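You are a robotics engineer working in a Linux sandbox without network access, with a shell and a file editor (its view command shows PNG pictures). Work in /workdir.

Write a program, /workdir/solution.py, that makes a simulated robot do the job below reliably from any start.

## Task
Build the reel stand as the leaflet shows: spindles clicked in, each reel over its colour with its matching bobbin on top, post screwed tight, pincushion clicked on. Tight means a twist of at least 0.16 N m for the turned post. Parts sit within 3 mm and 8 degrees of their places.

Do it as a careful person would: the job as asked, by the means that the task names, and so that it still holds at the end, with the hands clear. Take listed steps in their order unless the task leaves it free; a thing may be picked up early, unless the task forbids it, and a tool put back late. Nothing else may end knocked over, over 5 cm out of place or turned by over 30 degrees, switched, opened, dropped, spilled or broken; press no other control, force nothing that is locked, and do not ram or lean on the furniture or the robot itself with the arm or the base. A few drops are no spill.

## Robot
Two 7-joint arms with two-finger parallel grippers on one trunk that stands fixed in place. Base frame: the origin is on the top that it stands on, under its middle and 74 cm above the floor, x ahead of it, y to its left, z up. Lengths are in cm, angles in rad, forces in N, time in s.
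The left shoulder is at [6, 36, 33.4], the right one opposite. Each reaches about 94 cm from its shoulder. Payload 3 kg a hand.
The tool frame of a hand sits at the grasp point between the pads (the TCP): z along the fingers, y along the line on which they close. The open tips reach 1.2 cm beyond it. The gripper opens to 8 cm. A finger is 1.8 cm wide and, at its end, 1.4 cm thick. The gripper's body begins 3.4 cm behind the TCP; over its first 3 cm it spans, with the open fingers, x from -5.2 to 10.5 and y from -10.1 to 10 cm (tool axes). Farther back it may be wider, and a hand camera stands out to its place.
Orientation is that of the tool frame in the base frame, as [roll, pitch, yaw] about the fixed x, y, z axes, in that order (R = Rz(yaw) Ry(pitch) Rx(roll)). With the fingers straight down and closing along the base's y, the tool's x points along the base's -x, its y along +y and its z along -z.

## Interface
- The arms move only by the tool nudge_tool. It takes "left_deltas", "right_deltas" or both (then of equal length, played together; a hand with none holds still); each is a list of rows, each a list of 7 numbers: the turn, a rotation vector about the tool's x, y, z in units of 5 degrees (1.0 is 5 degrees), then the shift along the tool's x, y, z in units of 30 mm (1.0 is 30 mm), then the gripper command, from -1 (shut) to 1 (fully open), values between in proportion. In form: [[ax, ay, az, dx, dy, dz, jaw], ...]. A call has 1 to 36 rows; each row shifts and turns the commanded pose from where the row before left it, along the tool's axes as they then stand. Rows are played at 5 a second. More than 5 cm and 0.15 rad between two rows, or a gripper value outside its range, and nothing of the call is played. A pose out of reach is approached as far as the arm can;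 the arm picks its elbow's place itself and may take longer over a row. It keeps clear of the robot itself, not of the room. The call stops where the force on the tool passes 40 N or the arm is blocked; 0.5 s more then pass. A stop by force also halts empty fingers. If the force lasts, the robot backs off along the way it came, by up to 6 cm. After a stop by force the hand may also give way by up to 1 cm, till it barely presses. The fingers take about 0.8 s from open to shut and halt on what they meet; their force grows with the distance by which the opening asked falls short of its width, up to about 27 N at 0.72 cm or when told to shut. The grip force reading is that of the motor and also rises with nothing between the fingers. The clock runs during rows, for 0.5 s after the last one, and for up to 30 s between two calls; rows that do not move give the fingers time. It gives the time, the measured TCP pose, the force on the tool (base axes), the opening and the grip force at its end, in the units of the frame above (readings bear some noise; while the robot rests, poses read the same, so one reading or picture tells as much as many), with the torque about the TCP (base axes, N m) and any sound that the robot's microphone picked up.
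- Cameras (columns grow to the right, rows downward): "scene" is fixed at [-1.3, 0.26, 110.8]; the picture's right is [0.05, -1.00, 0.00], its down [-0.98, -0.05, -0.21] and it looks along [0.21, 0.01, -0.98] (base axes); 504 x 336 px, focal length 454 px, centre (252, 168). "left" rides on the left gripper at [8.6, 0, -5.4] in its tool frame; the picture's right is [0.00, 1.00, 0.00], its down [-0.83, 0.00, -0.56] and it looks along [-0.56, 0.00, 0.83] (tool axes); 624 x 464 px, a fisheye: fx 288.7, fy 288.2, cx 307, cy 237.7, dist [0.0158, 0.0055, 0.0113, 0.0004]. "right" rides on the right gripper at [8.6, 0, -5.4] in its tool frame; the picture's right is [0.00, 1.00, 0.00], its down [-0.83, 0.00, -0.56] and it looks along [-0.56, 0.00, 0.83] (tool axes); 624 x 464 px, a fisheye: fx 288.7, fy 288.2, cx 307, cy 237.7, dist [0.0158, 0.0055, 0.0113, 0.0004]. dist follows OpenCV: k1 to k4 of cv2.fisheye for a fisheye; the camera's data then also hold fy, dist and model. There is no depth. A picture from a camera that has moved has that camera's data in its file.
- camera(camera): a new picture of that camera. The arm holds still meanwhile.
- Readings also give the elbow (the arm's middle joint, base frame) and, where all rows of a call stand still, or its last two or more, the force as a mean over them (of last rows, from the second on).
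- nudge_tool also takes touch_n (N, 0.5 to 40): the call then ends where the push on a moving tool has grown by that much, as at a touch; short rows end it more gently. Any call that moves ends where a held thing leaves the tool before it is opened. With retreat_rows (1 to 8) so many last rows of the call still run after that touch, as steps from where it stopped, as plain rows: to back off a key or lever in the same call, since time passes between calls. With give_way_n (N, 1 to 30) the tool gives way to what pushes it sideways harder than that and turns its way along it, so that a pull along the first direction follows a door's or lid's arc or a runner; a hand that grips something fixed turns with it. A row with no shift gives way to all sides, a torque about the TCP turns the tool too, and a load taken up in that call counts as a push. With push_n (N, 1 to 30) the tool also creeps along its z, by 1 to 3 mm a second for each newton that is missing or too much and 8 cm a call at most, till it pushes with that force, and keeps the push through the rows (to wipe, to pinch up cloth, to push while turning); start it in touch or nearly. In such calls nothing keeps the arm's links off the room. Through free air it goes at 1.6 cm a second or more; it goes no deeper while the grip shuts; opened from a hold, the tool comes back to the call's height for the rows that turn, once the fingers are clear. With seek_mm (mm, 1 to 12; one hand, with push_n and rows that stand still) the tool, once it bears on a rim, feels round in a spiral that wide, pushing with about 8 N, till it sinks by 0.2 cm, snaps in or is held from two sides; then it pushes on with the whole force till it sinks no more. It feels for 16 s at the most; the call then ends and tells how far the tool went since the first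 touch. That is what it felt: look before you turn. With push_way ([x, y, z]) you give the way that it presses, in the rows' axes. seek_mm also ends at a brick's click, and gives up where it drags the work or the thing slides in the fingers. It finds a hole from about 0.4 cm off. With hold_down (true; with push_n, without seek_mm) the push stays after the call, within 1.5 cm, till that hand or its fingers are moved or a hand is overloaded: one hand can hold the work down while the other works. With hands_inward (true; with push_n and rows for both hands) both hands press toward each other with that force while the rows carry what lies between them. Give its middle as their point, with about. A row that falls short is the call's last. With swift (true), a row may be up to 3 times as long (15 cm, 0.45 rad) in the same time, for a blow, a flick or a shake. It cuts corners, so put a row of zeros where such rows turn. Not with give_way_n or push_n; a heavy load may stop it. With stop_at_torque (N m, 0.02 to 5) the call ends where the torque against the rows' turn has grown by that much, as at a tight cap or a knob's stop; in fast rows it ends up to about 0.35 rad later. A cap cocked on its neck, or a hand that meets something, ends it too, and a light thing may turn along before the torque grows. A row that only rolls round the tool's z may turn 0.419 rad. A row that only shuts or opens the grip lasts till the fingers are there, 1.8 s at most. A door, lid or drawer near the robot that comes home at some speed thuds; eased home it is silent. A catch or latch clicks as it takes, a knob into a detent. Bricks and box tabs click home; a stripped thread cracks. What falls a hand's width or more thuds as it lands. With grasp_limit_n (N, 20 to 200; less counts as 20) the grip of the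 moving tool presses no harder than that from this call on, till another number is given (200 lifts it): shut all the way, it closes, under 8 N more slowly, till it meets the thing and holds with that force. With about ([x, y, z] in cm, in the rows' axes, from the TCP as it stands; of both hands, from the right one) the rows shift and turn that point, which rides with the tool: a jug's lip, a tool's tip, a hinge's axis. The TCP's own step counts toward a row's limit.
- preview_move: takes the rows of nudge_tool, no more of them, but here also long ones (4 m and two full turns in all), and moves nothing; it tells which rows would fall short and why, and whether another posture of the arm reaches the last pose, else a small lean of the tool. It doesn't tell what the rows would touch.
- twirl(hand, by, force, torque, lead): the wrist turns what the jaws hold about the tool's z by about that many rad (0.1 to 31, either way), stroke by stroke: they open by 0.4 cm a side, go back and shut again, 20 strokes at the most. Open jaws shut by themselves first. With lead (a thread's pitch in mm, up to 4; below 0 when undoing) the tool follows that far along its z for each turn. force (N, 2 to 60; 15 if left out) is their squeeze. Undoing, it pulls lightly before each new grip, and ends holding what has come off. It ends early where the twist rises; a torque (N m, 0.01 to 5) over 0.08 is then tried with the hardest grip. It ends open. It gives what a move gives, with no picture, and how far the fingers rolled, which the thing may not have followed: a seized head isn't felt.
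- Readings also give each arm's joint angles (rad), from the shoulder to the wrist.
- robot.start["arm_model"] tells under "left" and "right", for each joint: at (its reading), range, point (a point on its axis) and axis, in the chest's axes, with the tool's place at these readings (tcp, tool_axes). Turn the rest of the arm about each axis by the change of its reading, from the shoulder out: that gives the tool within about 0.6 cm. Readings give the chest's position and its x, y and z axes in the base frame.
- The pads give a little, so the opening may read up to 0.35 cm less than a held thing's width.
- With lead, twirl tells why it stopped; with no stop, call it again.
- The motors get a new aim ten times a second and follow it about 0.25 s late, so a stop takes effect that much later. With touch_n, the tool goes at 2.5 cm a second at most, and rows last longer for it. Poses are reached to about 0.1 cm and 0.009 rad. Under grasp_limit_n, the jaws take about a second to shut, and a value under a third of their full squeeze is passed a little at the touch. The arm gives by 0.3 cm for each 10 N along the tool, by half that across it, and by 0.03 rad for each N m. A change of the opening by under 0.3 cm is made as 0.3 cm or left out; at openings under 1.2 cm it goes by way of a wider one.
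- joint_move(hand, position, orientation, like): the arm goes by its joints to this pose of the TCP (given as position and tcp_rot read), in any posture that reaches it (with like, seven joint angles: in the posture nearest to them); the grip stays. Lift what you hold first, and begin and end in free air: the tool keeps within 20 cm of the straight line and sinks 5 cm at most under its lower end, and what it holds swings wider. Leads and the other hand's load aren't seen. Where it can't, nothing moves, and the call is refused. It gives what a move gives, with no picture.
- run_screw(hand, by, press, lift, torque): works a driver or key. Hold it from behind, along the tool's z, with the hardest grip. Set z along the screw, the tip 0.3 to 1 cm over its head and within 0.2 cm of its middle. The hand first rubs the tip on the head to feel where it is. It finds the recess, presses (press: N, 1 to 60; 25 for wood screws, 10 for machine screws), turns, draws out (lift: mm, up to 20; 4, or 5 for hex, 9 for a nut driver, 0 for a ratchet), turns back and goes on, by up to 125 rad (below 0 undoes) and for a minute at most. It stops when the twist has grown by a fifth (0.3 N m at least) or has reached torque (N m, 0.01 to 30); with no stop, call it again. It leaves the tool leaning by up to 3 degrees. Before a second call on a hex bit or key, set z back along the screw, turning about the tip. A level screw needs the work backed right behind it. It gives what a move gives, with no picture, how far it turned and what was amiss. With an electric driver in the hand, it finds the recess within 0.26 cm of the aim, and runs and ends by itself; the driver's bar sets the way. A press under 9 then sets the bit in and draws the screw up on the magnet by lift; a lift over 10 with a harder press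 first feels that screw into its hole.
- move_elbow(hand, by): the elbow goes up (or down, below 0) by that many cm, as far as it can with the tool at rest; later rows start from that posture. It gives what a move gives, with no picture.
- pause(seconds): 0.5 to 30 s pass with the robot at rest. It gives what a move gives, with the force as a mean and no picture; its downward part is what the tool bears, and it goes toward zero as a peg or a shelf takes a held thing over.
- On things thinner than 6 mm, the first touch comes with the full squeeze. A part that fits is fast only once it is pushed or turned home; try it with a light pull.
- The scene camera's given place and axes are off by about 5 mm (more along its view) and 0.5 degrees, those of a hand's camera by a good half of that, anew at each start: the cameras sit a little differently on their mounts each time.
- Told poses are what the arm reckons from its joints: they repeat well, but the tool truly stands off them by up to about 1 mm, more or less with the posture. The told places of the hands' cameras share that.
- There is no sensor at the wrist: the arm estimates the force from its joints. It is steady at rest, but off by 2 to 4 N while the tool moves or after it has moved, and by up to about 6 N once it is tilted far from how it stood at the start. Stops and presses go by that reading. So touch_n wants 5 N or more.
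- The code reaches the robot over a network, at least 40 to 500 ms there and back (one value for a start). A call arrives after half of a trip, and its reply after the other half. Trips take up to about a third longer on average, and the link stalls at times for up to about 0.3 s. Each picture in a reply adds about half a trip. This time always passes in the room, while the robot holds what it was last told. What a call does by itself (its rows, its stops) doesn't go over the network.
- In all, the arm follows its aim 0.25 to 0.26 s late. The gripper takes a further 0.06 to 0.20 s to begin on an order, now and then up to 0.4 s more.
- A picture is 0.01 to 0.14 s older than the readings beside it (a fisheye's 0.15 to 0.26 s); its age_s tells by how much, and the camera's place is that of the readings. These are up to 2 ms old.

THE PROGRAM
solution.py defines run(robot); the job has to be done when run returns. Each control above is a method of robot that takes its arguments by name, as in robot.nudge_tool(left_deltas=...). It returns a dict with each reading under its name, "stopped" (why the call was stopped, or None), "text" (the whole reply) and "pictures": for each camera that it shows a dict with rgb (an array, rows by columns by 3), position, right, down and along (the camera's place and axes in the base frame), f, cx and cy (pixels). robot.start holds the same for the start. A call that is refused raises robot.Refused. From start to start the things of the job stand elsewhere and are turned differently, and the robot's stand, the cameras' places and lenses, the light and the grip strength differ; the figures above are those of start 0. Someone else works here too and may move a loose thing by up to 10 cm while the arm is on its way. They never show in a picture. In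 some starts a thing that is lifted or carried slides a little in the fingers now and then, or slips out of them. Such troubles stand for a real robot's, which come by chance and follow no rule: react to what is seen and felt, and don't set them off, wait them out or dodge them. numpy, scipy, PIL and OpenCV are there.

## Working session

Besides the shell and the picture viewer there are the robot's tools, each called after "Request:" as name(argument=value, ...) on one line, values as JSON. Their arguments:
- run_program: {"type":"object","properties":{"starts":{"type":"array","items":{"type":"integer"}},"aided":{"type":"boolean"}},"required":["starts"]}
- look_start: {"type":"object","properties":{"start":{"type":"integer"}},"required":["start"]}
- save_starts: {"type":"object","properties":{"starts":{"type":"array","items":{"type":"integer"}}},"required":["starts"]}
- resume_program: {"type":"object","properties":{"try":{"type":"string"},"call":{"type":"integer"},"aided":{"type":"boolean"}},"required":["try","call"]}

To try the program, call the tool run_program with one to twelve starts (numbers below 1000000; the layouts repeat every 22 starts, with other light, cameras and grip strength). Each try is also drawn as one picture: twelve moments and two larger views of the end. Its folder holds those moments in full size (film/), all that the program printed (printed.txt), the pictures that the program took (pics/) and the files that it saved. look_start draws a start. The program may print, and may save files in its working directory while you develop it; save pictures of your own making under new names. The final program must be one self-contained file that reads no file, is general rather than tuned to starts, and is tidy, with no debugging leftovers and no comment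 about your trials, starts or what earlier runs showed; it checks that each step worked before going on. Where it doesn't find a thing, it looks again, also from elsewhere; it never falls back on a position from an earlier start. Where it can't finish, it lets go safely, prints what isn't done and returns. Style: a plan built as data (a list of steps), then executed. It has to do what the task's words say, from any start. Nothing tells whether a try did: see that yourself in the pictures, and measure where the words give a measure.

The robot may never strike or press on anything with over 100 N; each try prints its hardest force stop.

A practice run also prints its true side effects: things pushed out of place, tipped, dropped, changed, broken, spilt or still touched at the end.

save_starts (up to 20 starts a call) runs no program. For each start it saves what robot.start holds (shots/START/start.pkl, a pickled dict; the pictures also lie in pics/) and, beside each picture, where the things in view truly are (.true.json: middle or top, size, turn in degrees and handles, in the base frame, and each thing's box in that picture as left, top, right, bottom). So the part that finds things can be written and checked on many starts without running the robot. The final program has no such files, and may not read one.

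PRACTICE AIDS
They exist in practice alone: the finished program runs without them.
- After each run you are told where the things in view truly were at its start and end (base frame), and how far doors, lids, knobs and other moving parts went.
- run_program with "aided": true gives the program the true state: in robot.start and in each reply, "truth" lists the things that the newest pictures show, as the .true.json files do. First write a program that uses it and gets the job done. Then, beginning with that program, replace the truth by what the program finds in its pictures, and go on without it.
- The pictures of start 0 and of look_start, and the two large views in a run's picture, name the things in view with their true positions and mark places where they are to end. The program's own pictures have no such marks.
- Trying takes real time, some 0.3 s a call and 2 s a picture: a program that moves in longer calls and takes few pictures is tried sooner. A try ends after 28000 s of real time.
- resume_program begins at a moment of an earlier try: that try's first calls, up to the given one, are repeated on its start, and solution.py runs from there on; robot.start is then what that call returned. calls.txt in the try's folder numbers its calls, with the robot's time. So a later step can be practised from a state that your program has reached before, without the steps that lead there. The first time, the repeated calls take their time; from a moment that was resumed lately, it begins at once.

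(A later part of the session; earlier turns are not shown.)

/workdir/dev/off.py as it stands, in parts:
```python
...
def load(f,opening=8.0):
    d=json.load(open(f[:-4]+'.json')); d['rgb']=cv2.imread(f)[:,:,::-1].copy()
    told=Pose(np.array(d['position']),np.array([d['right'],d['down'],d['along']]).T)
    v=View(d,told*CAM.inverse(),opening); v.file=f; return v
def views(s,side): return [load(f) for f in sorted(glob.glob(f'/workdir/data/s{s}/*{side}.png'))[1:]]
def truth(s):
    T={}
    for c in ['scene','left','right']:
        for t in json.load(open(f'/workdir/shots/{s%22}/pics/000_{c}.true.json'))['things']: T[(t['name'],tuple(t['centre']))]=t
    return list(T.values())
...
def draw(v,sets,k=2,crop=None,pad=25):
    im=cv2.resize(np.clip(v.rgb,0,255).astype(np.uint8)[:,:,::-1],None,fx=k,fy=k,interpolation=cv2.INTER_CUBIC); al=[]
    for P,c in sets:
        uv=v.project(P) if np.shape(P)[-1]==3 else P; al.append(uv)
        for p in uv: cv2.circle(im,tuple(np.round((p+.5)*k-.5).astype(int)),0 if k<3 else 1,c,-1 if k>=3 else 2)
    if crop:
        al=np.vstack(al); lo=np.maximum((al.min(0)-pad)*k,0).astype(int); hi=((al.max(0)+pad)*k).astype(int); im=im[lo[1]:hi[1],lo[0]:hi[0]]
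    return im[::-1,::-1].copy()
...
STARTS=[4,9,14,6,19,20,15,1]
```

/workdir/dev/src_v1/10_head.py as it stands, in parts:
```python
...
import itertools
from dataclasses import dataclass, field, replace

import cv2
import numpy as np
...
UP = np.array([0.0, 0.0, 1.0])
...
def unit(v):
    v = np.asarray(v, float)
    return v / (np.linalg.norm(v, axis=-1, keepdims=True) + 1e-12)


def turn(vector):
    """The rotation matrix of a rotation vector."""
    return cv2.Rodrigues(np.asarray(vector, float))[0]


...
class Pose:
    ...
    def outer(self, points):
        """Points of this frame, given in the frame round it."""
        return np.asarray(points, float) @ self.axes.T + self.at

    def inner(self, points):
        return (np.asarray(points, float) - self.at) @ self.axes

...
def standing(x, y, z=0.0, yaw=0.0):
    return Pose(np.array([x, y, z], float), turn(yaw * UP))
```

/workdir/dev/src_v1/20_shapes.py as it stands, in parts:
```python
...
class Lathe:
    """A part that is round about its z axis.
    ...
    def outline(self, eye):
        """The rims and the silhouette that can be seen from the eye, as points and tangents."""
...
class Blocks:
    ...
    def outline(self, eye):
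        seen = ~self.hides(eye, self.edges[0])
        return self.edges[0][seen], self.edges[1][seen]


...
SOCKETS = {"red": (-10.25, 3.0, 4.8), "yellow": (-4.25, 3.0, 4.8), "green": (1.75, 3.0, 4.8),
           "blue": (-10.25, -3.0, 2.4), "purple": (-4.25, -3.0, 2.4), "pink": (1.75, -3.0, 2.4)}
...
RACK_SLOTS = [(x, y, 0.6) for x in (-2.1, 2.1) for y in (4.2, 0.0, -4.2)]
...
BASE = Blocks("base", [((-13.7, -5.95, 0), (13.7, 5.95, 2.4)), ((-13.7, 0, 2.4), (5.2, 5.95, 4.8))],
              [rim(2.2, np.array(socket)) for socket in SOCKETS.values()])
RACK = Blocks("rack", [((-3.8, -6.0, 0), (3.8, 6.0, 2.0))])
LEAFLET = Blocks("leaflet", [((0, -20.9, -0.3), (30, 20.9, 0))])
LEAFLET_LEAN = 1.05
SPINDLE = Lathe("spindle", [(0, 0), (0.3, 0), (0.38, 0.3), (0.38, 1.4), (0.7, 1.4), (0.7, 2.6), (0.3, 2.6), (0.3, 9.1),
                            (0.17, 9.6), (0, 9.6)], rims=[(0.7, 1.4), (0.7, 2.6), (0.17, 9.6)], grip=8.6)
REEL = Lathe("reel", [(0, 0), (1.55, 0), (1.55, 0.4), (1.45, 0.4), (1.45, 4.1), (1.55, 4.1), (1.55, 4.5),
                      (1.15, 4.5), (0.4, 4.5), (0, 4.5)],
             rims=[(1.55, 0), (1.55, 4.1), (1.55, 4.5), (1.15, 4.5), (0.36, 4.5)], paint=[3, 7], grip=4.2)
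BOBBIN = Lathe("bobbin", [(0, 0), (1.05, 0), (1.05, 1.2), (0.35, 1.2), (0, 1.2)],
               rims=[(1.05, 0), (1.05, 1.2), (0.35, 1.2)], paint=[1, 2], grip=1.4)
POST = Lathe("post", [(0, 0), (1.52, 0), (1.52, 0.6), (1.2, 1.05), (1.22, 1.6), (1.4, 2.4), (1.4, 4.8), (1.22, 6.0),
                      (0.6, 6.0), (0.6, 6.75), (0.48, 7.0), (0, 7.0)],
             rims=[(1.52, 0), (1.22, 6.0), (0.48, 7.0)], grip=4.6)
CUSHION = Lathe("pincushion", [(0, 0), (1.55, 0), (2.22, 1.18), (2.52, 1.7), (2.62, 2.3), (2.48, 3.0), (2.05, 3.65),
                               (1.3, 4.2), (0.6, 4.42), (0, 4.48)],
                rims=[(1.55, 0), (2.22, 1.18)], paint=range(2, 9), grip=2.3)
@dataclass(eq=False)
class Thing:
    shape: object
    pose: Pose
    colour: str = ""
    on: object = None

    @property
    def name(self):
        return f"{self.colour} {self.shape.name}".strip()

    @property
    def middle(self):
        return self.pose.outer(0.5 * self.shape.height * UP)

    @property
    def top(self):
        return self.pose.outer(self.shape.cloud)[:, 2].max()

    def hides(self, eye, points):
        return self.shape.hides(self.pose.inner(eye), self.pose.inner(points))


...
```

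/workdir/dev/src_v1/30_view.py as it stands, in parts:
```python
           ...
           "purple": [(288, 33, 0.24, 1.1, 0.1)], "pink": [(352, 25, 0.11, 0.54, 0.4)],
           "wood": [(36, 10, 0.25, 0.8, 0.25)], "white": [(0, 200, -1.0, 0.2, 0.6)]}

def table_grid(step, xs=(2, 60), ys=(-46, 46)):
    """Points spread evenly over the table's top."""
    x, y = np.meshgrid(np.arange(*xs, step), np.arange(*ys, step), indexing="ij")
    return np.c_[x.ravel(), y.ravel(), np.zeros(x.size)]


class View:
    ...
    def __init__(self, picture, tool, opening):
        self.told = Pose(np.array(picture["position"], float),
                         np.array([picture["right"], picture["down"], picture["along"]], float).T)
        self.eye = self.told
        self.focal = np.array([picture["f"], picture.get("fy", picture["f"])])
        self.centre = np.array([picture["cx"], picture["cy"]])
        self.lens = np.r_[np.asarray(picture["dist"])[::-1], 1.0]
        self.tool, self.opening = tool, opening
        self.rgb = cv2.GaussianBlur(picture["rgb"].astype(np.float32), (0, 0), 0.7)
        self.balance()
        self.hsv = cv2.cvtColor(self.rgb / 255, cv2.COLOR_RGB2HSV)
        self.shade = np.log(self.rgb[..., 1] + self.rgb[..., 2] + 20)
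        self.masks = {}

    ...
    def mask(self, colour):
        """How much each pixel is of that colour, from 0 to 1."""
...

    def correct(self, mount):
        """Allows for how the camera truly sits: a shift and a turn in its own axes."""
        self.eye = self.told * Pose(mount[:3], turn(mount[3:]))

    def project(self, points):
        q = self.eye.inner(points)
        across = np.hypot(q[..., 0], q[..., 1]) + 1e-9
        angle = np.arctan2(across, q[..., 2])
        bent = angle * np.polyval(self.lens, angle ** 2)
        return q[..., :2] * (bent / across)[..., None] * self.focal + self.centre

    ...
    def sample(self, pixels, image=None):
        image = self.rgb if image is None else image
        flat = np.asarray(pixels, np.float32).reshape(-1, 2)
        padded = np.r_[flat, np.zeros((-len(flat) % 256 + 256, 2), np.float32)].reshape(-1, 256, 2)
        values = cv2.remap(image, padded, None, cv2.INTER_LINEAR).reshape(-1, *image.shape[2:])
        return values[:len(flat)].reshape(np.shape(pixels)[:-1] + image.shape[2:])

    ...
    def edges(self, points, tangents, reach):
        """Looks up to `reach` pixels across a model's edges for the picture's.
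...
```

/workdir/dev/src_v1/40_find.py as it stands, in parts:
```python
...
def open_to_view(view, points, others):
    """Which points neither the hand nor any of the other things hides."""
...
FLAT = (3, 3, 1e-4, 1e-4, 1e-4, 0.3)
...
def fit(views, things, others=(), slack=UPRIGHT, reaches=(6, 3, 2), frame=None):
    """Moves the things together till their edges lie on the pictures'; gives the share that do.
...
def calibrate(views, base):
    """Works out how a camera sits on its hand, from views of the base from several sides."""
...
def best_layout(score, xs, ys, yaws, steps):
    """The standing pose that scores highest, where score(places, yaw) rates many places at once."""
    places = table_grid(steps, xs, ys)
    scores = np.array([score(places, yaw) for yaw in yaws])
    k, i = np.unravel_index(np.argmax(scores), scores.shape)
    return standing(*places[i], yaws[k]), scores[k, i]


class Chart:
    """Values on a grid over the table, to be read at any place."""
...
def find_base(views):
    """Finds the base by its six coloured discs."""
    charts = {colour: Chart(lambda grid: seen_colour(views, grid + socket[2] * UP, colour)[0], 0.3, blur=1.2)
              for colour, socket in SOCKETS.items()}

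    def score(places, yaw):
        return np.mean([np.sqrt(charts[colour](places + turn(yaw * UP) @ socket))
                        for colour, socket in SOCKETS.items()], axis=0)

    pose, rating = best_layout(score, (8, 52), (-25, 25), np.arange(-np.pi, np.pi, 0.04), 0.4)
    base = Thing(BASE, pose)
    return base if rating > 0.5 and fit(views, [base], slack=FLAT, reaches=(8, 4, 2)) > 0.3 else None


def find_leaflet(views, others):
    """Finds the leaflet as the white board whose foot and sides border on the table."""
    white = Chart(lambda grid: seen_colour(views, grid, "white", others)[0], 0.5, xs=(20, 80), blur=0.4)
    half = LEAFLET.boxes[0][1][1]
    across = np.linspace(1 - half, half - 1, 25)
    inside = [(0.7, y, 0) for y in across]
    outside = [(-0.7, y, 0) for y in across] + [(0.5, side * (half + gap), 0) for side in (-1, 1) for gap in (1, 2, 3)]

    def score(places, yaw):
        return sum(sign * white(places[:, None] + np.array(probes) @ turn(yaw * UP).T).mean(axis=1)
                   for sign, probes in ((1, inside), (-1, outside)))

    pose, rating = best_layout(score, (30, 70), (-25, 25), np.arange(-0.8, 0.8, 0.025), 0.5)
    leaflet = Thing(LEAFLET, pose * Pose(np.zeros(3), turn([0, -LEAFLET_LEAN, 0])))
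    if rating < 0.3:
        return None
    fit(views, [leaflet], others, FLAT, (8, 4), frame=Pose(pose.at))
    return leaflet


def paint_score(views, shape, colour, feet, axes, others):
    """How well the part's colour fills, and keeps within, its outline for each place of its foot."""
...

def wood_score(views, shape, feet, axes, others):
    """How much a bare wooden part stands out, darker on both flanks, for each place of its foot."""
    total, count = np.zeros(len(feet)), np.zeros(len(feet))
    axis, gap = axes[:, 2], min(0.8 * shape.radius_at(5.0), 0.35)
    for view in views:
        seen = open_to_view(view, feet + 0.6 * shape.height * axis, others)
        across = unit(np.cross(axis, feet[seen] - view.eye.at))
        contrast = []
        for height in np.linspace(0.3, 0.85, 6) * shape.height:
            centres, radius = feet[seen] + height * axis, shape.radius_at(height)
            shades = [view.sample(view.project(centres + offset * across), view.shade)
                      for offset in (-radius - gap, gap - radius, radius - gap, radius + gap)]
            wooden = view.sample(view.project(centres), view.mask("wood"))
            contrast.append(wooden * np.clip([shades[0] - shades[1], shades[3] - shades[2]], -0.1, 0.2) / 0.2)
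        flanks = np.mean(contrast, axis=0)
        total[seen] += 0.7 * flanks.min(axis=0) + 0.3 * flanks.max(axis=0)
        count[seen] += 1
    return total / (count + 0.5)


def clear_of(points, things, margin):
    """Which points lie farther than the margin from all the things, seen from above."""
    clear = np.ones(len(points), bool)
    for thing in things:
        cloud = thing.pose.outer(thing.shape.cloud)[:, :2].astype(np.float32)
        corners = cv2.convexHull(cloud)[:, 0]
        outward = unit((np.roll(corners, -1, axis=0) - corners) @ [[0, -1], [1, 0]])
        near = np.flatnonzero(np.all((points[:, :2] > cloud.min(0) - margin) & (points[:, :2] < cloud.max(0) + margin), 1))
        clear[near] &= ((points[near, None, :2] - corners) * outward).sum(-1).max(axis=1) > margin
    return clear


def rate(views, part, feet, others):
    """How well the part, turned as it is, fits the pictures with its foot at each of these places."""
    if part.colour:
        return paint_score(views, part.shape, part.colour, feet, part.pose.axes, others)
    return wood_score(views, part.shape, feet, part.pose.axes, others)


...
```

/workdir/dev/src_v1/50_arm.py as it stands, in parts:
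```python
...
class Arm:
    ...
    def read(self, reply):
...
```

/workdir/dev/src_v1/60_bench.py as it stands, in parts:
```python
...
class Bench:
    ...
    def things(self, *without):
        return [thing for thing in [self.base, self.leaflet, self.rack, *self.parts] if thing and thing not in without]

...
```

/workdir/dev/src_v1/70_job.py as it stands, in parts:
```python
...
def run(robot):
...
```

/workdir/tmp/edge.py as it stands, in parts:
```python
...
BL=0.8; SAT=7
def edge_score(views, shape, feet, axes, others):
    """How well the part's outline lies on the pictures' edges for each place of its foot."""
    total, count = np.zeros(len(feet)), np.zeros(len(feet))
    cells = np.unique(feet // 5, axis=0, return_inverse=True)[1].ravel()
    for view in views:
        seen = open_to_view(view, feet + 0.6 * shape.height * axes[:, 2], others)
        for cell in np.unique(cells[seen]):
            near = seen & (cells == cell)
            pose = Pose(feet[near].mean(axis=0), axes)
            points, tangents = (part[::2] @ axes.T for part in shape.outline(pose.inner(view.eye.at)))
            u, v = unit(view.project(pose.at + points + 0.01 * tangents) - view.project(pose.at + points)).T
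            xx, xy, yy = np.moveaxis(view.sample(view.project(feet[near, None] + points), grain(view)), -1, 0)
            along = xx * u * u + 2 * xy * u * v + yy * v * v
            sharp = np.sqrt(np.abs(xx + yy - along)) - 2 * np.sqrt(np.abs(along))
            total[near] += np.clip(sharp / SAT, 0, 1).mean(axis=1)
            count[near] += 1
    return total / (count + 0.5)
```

```bash
cd /workdir && python3 - <<'EOF'
import re
def sub(f,a,b,count=1):
    s=open(f).read(); assert a in s,(f,a); open(f,'w').write(s.replace(a,b,count))
f='dev/src/10_head.py'
sub(f,"from dataclasses import dataclass, field, replace\n","from dataclasses import dataclass, field, replace\nfrom functools import cached_property\n")
f='dev/src/20_shapes.py'
sub(f,'''BOBBIN = Lathe("bobbin", [(0, 0), (1.05, 0), (1.05, 1.2), (0.35, 1.2), (0, 1.2)],
               rims=[(1.05, 0), (1.05, 1.2), (0.35, 1.2)], paint=[1, 2], grip=1.4)''','''BOBBIN = Lathe("bobbin", [(0, 0), (1.04, 0), (1.04, 1.2), (0.35, 1.2), (0, 1.2)],
               rims=[(1.04, 0), (1.04, 1.2), (0.35, 1.2)], paint=[1, 2], grip=1.4)''')
sub(f,'''class Thing:
    shape: object
    pose: Pose
    colour: str = ""
    on: object = None
''','''class Thing:
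    """A thing on the table; `on` is the base or rack that it sits on, and `known` whether its pose can be trusted."""
    shape: object
    colour: str = ""
    pose: Pose = standing(0, 0)
    on: object = None
    known: bool = False
''')
f='dev/src/30_view.py'
sub(f,'''           "wood": [(36, 10, 0.25, 0.8, 0.25)], "white"''','''           "white"''')
sub(f,'''        self.shade = np.log(self.rgb[..., 1] + self.rgb[..., 2] + 20)
''','')
sub(f,'''    def correct(self, mount):''','''    @cached_property
    def grain(self):
        """The products xx, xy and yy of the picture's slopes, which tell how strong its edges are and how they run."""
        dx, dy = (cv2.Sobel(self.rgb, cv2.CV_32F, *order, scale=0.25) for order in ((1, 0), (0, 1)))
        return cv2.GaussianBlur(np.dstack([(dx * dx).sum(-1), (dx * dy).sum(-1), (dy * dy).sum(-1)]), (0, 0), 0.8)

    def correct(self, mount):''')
f='dev/src/40_find.py'
s=open(f).read()
i=s.index('def wood_score'); j=s.index('def clear_of')
s=s[:i]+'''def edge_score(views, shape, feet, axes, others):
    """How well the part's outline lies on the pictures' edges for each place of its foot."""
    total, count = np.zeros(len(feet)), np.zeros(len(feet))
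    cells = np.unique(feet // 5, axis=0, return_inverse=True)[1].ravel()
    for view in views:
        seen = open_to_view(view, feet + 0.6 * shape.height * axes[:, 2], others)
        for cell in np.unique(cells[seen]):
            near = seen & (cells == cell)
            pose = Pose(feet[near].mean(axis=0), axes)
            points, tangents = (part[::2] @ axes.T for part in shape.outline(pose.inner(view.eye.at)))
            u, v = unit(view.project(pose.at + points + 0.01 * tangents) - view.project(pose.at + points)).T
            xx, xy, yy = np.moveaxis(view.sample(view.project(feet[near, None] + points), view.grain), -1, 0)
            along = xx * u * u + 2 * xy * u * v + yy * v * v
            sharp = np.sqrt(np.abs(xx + yy - along)) - 2 * np.sqrt(np.abs(along))
            total[near] += np.clip(sharp / 7, 0, 1).mean(axis=1)
            count[near] += 1
    return 1.5 * total / (count + 0.3)


'''+s[j:]
i=s.index('def rate(')
s=s[:i]+'''def rate(views, part, feet, axes, others):
    """How well the part, turned to these axes, fits the pictures with its foot at each of these places."""
    if not part.colour:
        return edge_score(views, part.shape, feet, axes, others)
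    return paint_score(views, part.shape, part.colour, feet, axes, others)


def best_fit(views, part, guesses, others, refine, tries=4):
    """The best of the part's guessed poses once they are fitted to the edges, and how sure it is, from 0 to 1.

    Each guess is a pair of axes and many places of the foot; refine(thing) fits a thing and gives the quality.
    """
    peaks = []
    for axes, feet in guesses:
        ratings = rate(views, part, feet, axes, others) if len(feet) else np.zeros(0)
        for _ in range(tries):
            if ratings.max(initial=0) > 0.15:
                best = np.argmax(ratings)
                peaks.append((ratings[best], replace(part, pose=Pose(feet[best], axes))))
                ratings[np.linalg.norm(feet - feet[best], axis=1) < 0.8] = 0
    peaks = sorted(peaks, key=lambda peak: -peak[0])[:tries]
    fitted = [((min(rating, 0.8) + refine(thing)) / 2, thing.pose) for rating, thing in peaks]
    return max(fitted, key=lambda pair: pair[0], default=(0.0, part.pose))[::-1]


def find_part(views, part, others, within=None):
    """Finds a part that stands on the table, anywhere or within that distance of where it was."""
    feet = table_grid(0.25) if within is None else table_grid(0.2, *(part.pose.at[:2, None] + [-within, within]))
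    if part.colour:
        marks = feet + 0.7 * part.shape.height * UP
        feet = feet[np.max([view.sample(view.project(marks), view.mask(part.colour)) for view in views], axis=0) > 0.4]
    feet = feet[clear_of(feet, others, 0.7 * part.shape.radius)]
    return best_fit(views, part, [(np.eye(3), feet)], others, lambda thing: fit(views, [thing], others))


def find_rack(views, slots, others):
    """Finds the rack by the spindles that stand in the given slots."""
    def measure(grid):
        return edge_score(views, SPINDLE, grid + slots[0][2] * UP, np.eye(3), others) * clear_of(grid, others, 1.5)

    chart = Chart(measure, 0.2, (10, 64), (-48, 12), blur=0.15)

    def score(places, yaw):
        return chart(places[:, None] + np.array(slots) @ turn(yaw * UP).T).mean(axis=1)

    pose, _ = best_layout(score, (14, 60), (-44, 8), np.arange(-np.pi, np.pi, 0.05), 0.2)
    group = [Thing(RACK, pose=pose)] + [Thing(SPINDLE, pose=pose * Pose(np.array(slot))) for slot in slots]
    quality = fit(views, group, others, FLAT, (3, 2))
    return group[0].pose, quality


'''
s=s.replace('''    base = Thing(BASE, pose)
    return base if rating > 0.5 and fit(views, [base], slack=FLAT, reaches=(8, 4, 2)) > 0.3 else None
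''','''    base = Thing(BASE, pose=pose)
    fit(views, [base], slack=FLAT, reaches=(8, 4, 2))
    return base.pose, rating
''')
s=s.replace('''    leaflet = Thing(LEAFLET, pose * Pose(np.zeros(3), turn([0, -LEAFLET_LEAN, 0])))
    if rating < 0.3:
        return None
    fit(views, [leaflet], others, FLAT, (8, 4), frame=Pose(pose.at))
    return leaflet
''','''    leaflet = Thing(LEAFLET, pose=pose * Pose(np.zeros(3), turn([0, -LEAFLET_LEAN, 0])))
    fit(views, [leaflet], others, FLAT, (8, 4), frame=Pose(pose.at))
    return leaflet.pose, rating
''')
open(f,'w').write(s)
EOF
cat > tmp/prep.py <<'EOF'
exec(open('/workdir/dev/off.py').read())
def survey_of(s):
    if s in STARTS: return views(s,'left'),views(s,'right')
    return [[load(f) for f in sorted(glob.glob(f'/workdir/data/r022/s{s}/pics/*{side}.png'))[1:8]] for side in ('left','right')]
ALL=STARTS+[0,2,3]
EOF
cat > tmp/setup_test.py <<'EOF'
exec(open('/workdir/tmp/prep.py').read())
for s in ALL:
    L,R=survey_of(s); survey=[]; out=[]
    t0=time.time()
    for V in (L,R):
        p,r=find_base(V[:2]); base=Thing(BASE,pose=p); _,r2=find_leaflet(V[:2],[base]); m,miss=calibrate(V,base); survey+=V[:2]; out.append(f'b{r:.2f} l{r2:.2f} m{miss:.2f}')
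    p,r=find_base(survey); base=Thing(BASE,pose=p); p,r2=find_leaflet(survey,[base]); things=[base,Thing(LEAFLET,pose=p)]; T={t['name']:t for t in truth(s)}
    out.append(f'B{r:.2f} L{r2:.2f}')
    for shape, colours in ((CUSHION, ["red"]), (REEL, SOCKETS), (BOBBIN, SOCKETS), (POST, [""])):
        if shape is POST:
            p,q=find_rack(survey,RACK_SLOTS,things); things+=[Thing(RACK,pose=p)]+[Thing(SPINDLE,pose=p*Pose(np.array(x))) for x in RACK_SLOTS]
            out.append(f'R{q:.2f}/{find_rack(survey,RACK_SLOTS,things)[1]:.2f}')
        for colour in colours:
            part = Thing(shape, colour)
            part.pose, rating = find_part(survey, part, things); things.append(part)
            n={'post':'turned post','red pincushion':'pincushion'}.get(part.name,part.name)
            e=np.linalg.norm(part.pose.at[:2]-T[n]['centre'][:2]) if n in T else -1
            _,r2=find_part(survey,part,things)
            out.append(f"{colour[:2]}{shape.name[0]} {rating*100:.0f}/{r2*100:.0f}"+(f" ERR{e:.1f}" if e>0.3 else ''))
    print(s,f'{time.time()-t0:.0f}s',' '.join(out))
EOF
sed -i 's/^for _f in sorted(glob.glob(.\/workdir\/dev\/src\/\*.py.)):/for _f in sorted(glob.glob("\/workdir\/dev\/src\/*.py")):/' dev/off.py; python3 tmp/setup_test.py
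```

```text
4 30s b0.79 l0.36 m0.45 b0.79 l0.34 m0.33 B0.79 L0.36 rep 76/41 rer 72/30 yer 73/28 grr 69/29 blr 64/28 pur 68/25 pir 71/29 reb 81/36 yeb 82/0 grb 85/0 blb 76/0 pub 79/0 pib 85/38 R0.75/0.38 p 78/44
9 29s b0.80 l0.72 m0.33 b0.80 l0.66 m0.43 B0.80 L0.71 rep 77/33 rer 70/29 yer 73/26 grr 69/25 blr 63/30 pur 63/26 pir 75/29 reb 72/0 yeb 81/0 grb 88/0 blb 74/0 pub 79/0 pib 82/34 R0.78/0.24 p 74/42
14 29s b0.80 l0.76 m0.20 b0.79 l0.60 m0.20 B0.80 L0.67 rep 75/45 rer 72/31 yer 79/34 grr 77/31 blr 76/24 pur 76/30 pir 77/29 reb 84/0 yeb 87/0 grb 88/0 blb 86/0 pub 86/0 pib 85/35 R0.80/0.37 p 67/39
6 27s b0.80 l0.62 m0.34 b0.80 l0.68 m0.31 B0.80 L0.61 rep 72/38 rer 72/38 yer 81/29 grr 75/30 blr 73/31 pur 72/32 pir 74/28 reb 79/0 yeb 76/0 grb 84/42 blb 77/0 pub 81/0 pib 81/32 R0.74/0.38 p 77/43
19 29s b0.80 l0.70 m0.33 b0.80 l0.56 m0.33 B0.80 L0.62 rep 75/37 rer 73/30 yer 79/27 grr 75/29 blr 67/29 pur 72/26 pir 78/27 reb 76/0 yeb 80/0 grb 84/0 blb 77/0 pub 77/0 pib 80/29 R0.75/0.33 p 76/47
20 29s b0.81 l0.71 m0.30 b0.81 l0.56 m0.26 B0.81 L0.65 rep 68/42 rer 71/32 yer 71/27 grr 68/30 blr 65/32 pur 69/29 pir 65/28 reb 88/0 yeb 83/0 grb 85/45 blb 89/0 pub 88/0 pib 86/36 R0.73/0.35 p 59/43
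15 31s b0.80 l0.68 m0.20 b0.81 l0.70 m0.41 B0.80 L0.72 rep 68/41 rer 75/30 yer 74/36 grr 71/30 blr 67/27 pur 68/29 pir 76/28 reb 73/0 yeb 77/0 grb 77/0 blb 72/55 pub 70/0 pib 78/35 R0.68/0.36 p 74/44
1 29s b0.80 l0.62 m0.32 b0.79 l0.58 m0.25 B0.80 L0.58 rep 76/40 rer 64/30 yer 72/26 grr 67/26 blr 62/29 pur 63/25 pir 69/25 reb 86/0 yeb 87/0 grb 88/0 blb 79/0 pub 86/0 pib 76/33 R0.78/0.31 p 71/42
0 31s b0.81 l0.82 m0.17 b0.80 l0.74 m0.15 B0.81 L0.74 rep 79/41 rer 73/32 yer 81/31 grr 77/28 blr 76/32 pur 72/29 pir 79/26 reb 88/0 yeb 87/0 grb 86/0 blb 88/0 pub 86/0 pib 83/27 R0.83/0.37 p 82/45
2 29s b0.80 l0.75 m0.17 b0.80 l0.68 m0.18 B0.80 L0.75 rep 77/41 rer 76/26 yer 76/33 grr 76/27 blr 71/26 pur 74/30 pir 80/32 reb 87/34 yeb 84/0 grb 87/37 blb 84/0 pub 84/0 pib 85/36 R0.84/0.30 p 81/42
3 29s b0.80 l0.55 m0.19 b0.79 l0.58 m0.19 B0.80 L0.55 rep 70/40 rer 67/29 yer 68/34 grr 71/29 blr 65/25 pur 63/28 pir 70/29 reb 82/30 yeb 83/0 grb 83/0 blb 78/0 pub 84/0 pib 81/28 R0.78/0.32 p 68/40
```

```bash
cd /workdir && cat > tmp/lf.py <<'EOF'
exec(open('/workdir/tmp/prep.py').read())
ims=[]
for s in (4,3):
    L,R=survey_of(s); survey=L[:2]+R[:2]
    p,r=find_base(survey); base=Thing(BASE,pose=p); p,r2=find_leaflet(survey,[base]); lf=Thing(LEAFLET,pose=p)
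    print(p.at,r2,fit(survey,[lf],[base],FLAT,(3,2),frame=Pose(p.at)))
    ims.append(np.hstack([draw(v,[(p.outer(LEAFLET.edges[0]),(0,0,255))],1) for v in survey[1:3]]+[cv2.cvtColor((survey[1].mask('white')*255).astype(np.uint8)[::-1,::-1].copy(),8)]))
cv2.imwrite('tmp/a.png',np.vstack(ims))
EOF
python3 tmp/lf.py
```

```text
[46.717 -5.528  0.   ] 0.3109593 0.6317095160484314
[47.615 -7.262  0.   ] 0.5107501 0.5580247640609741
```

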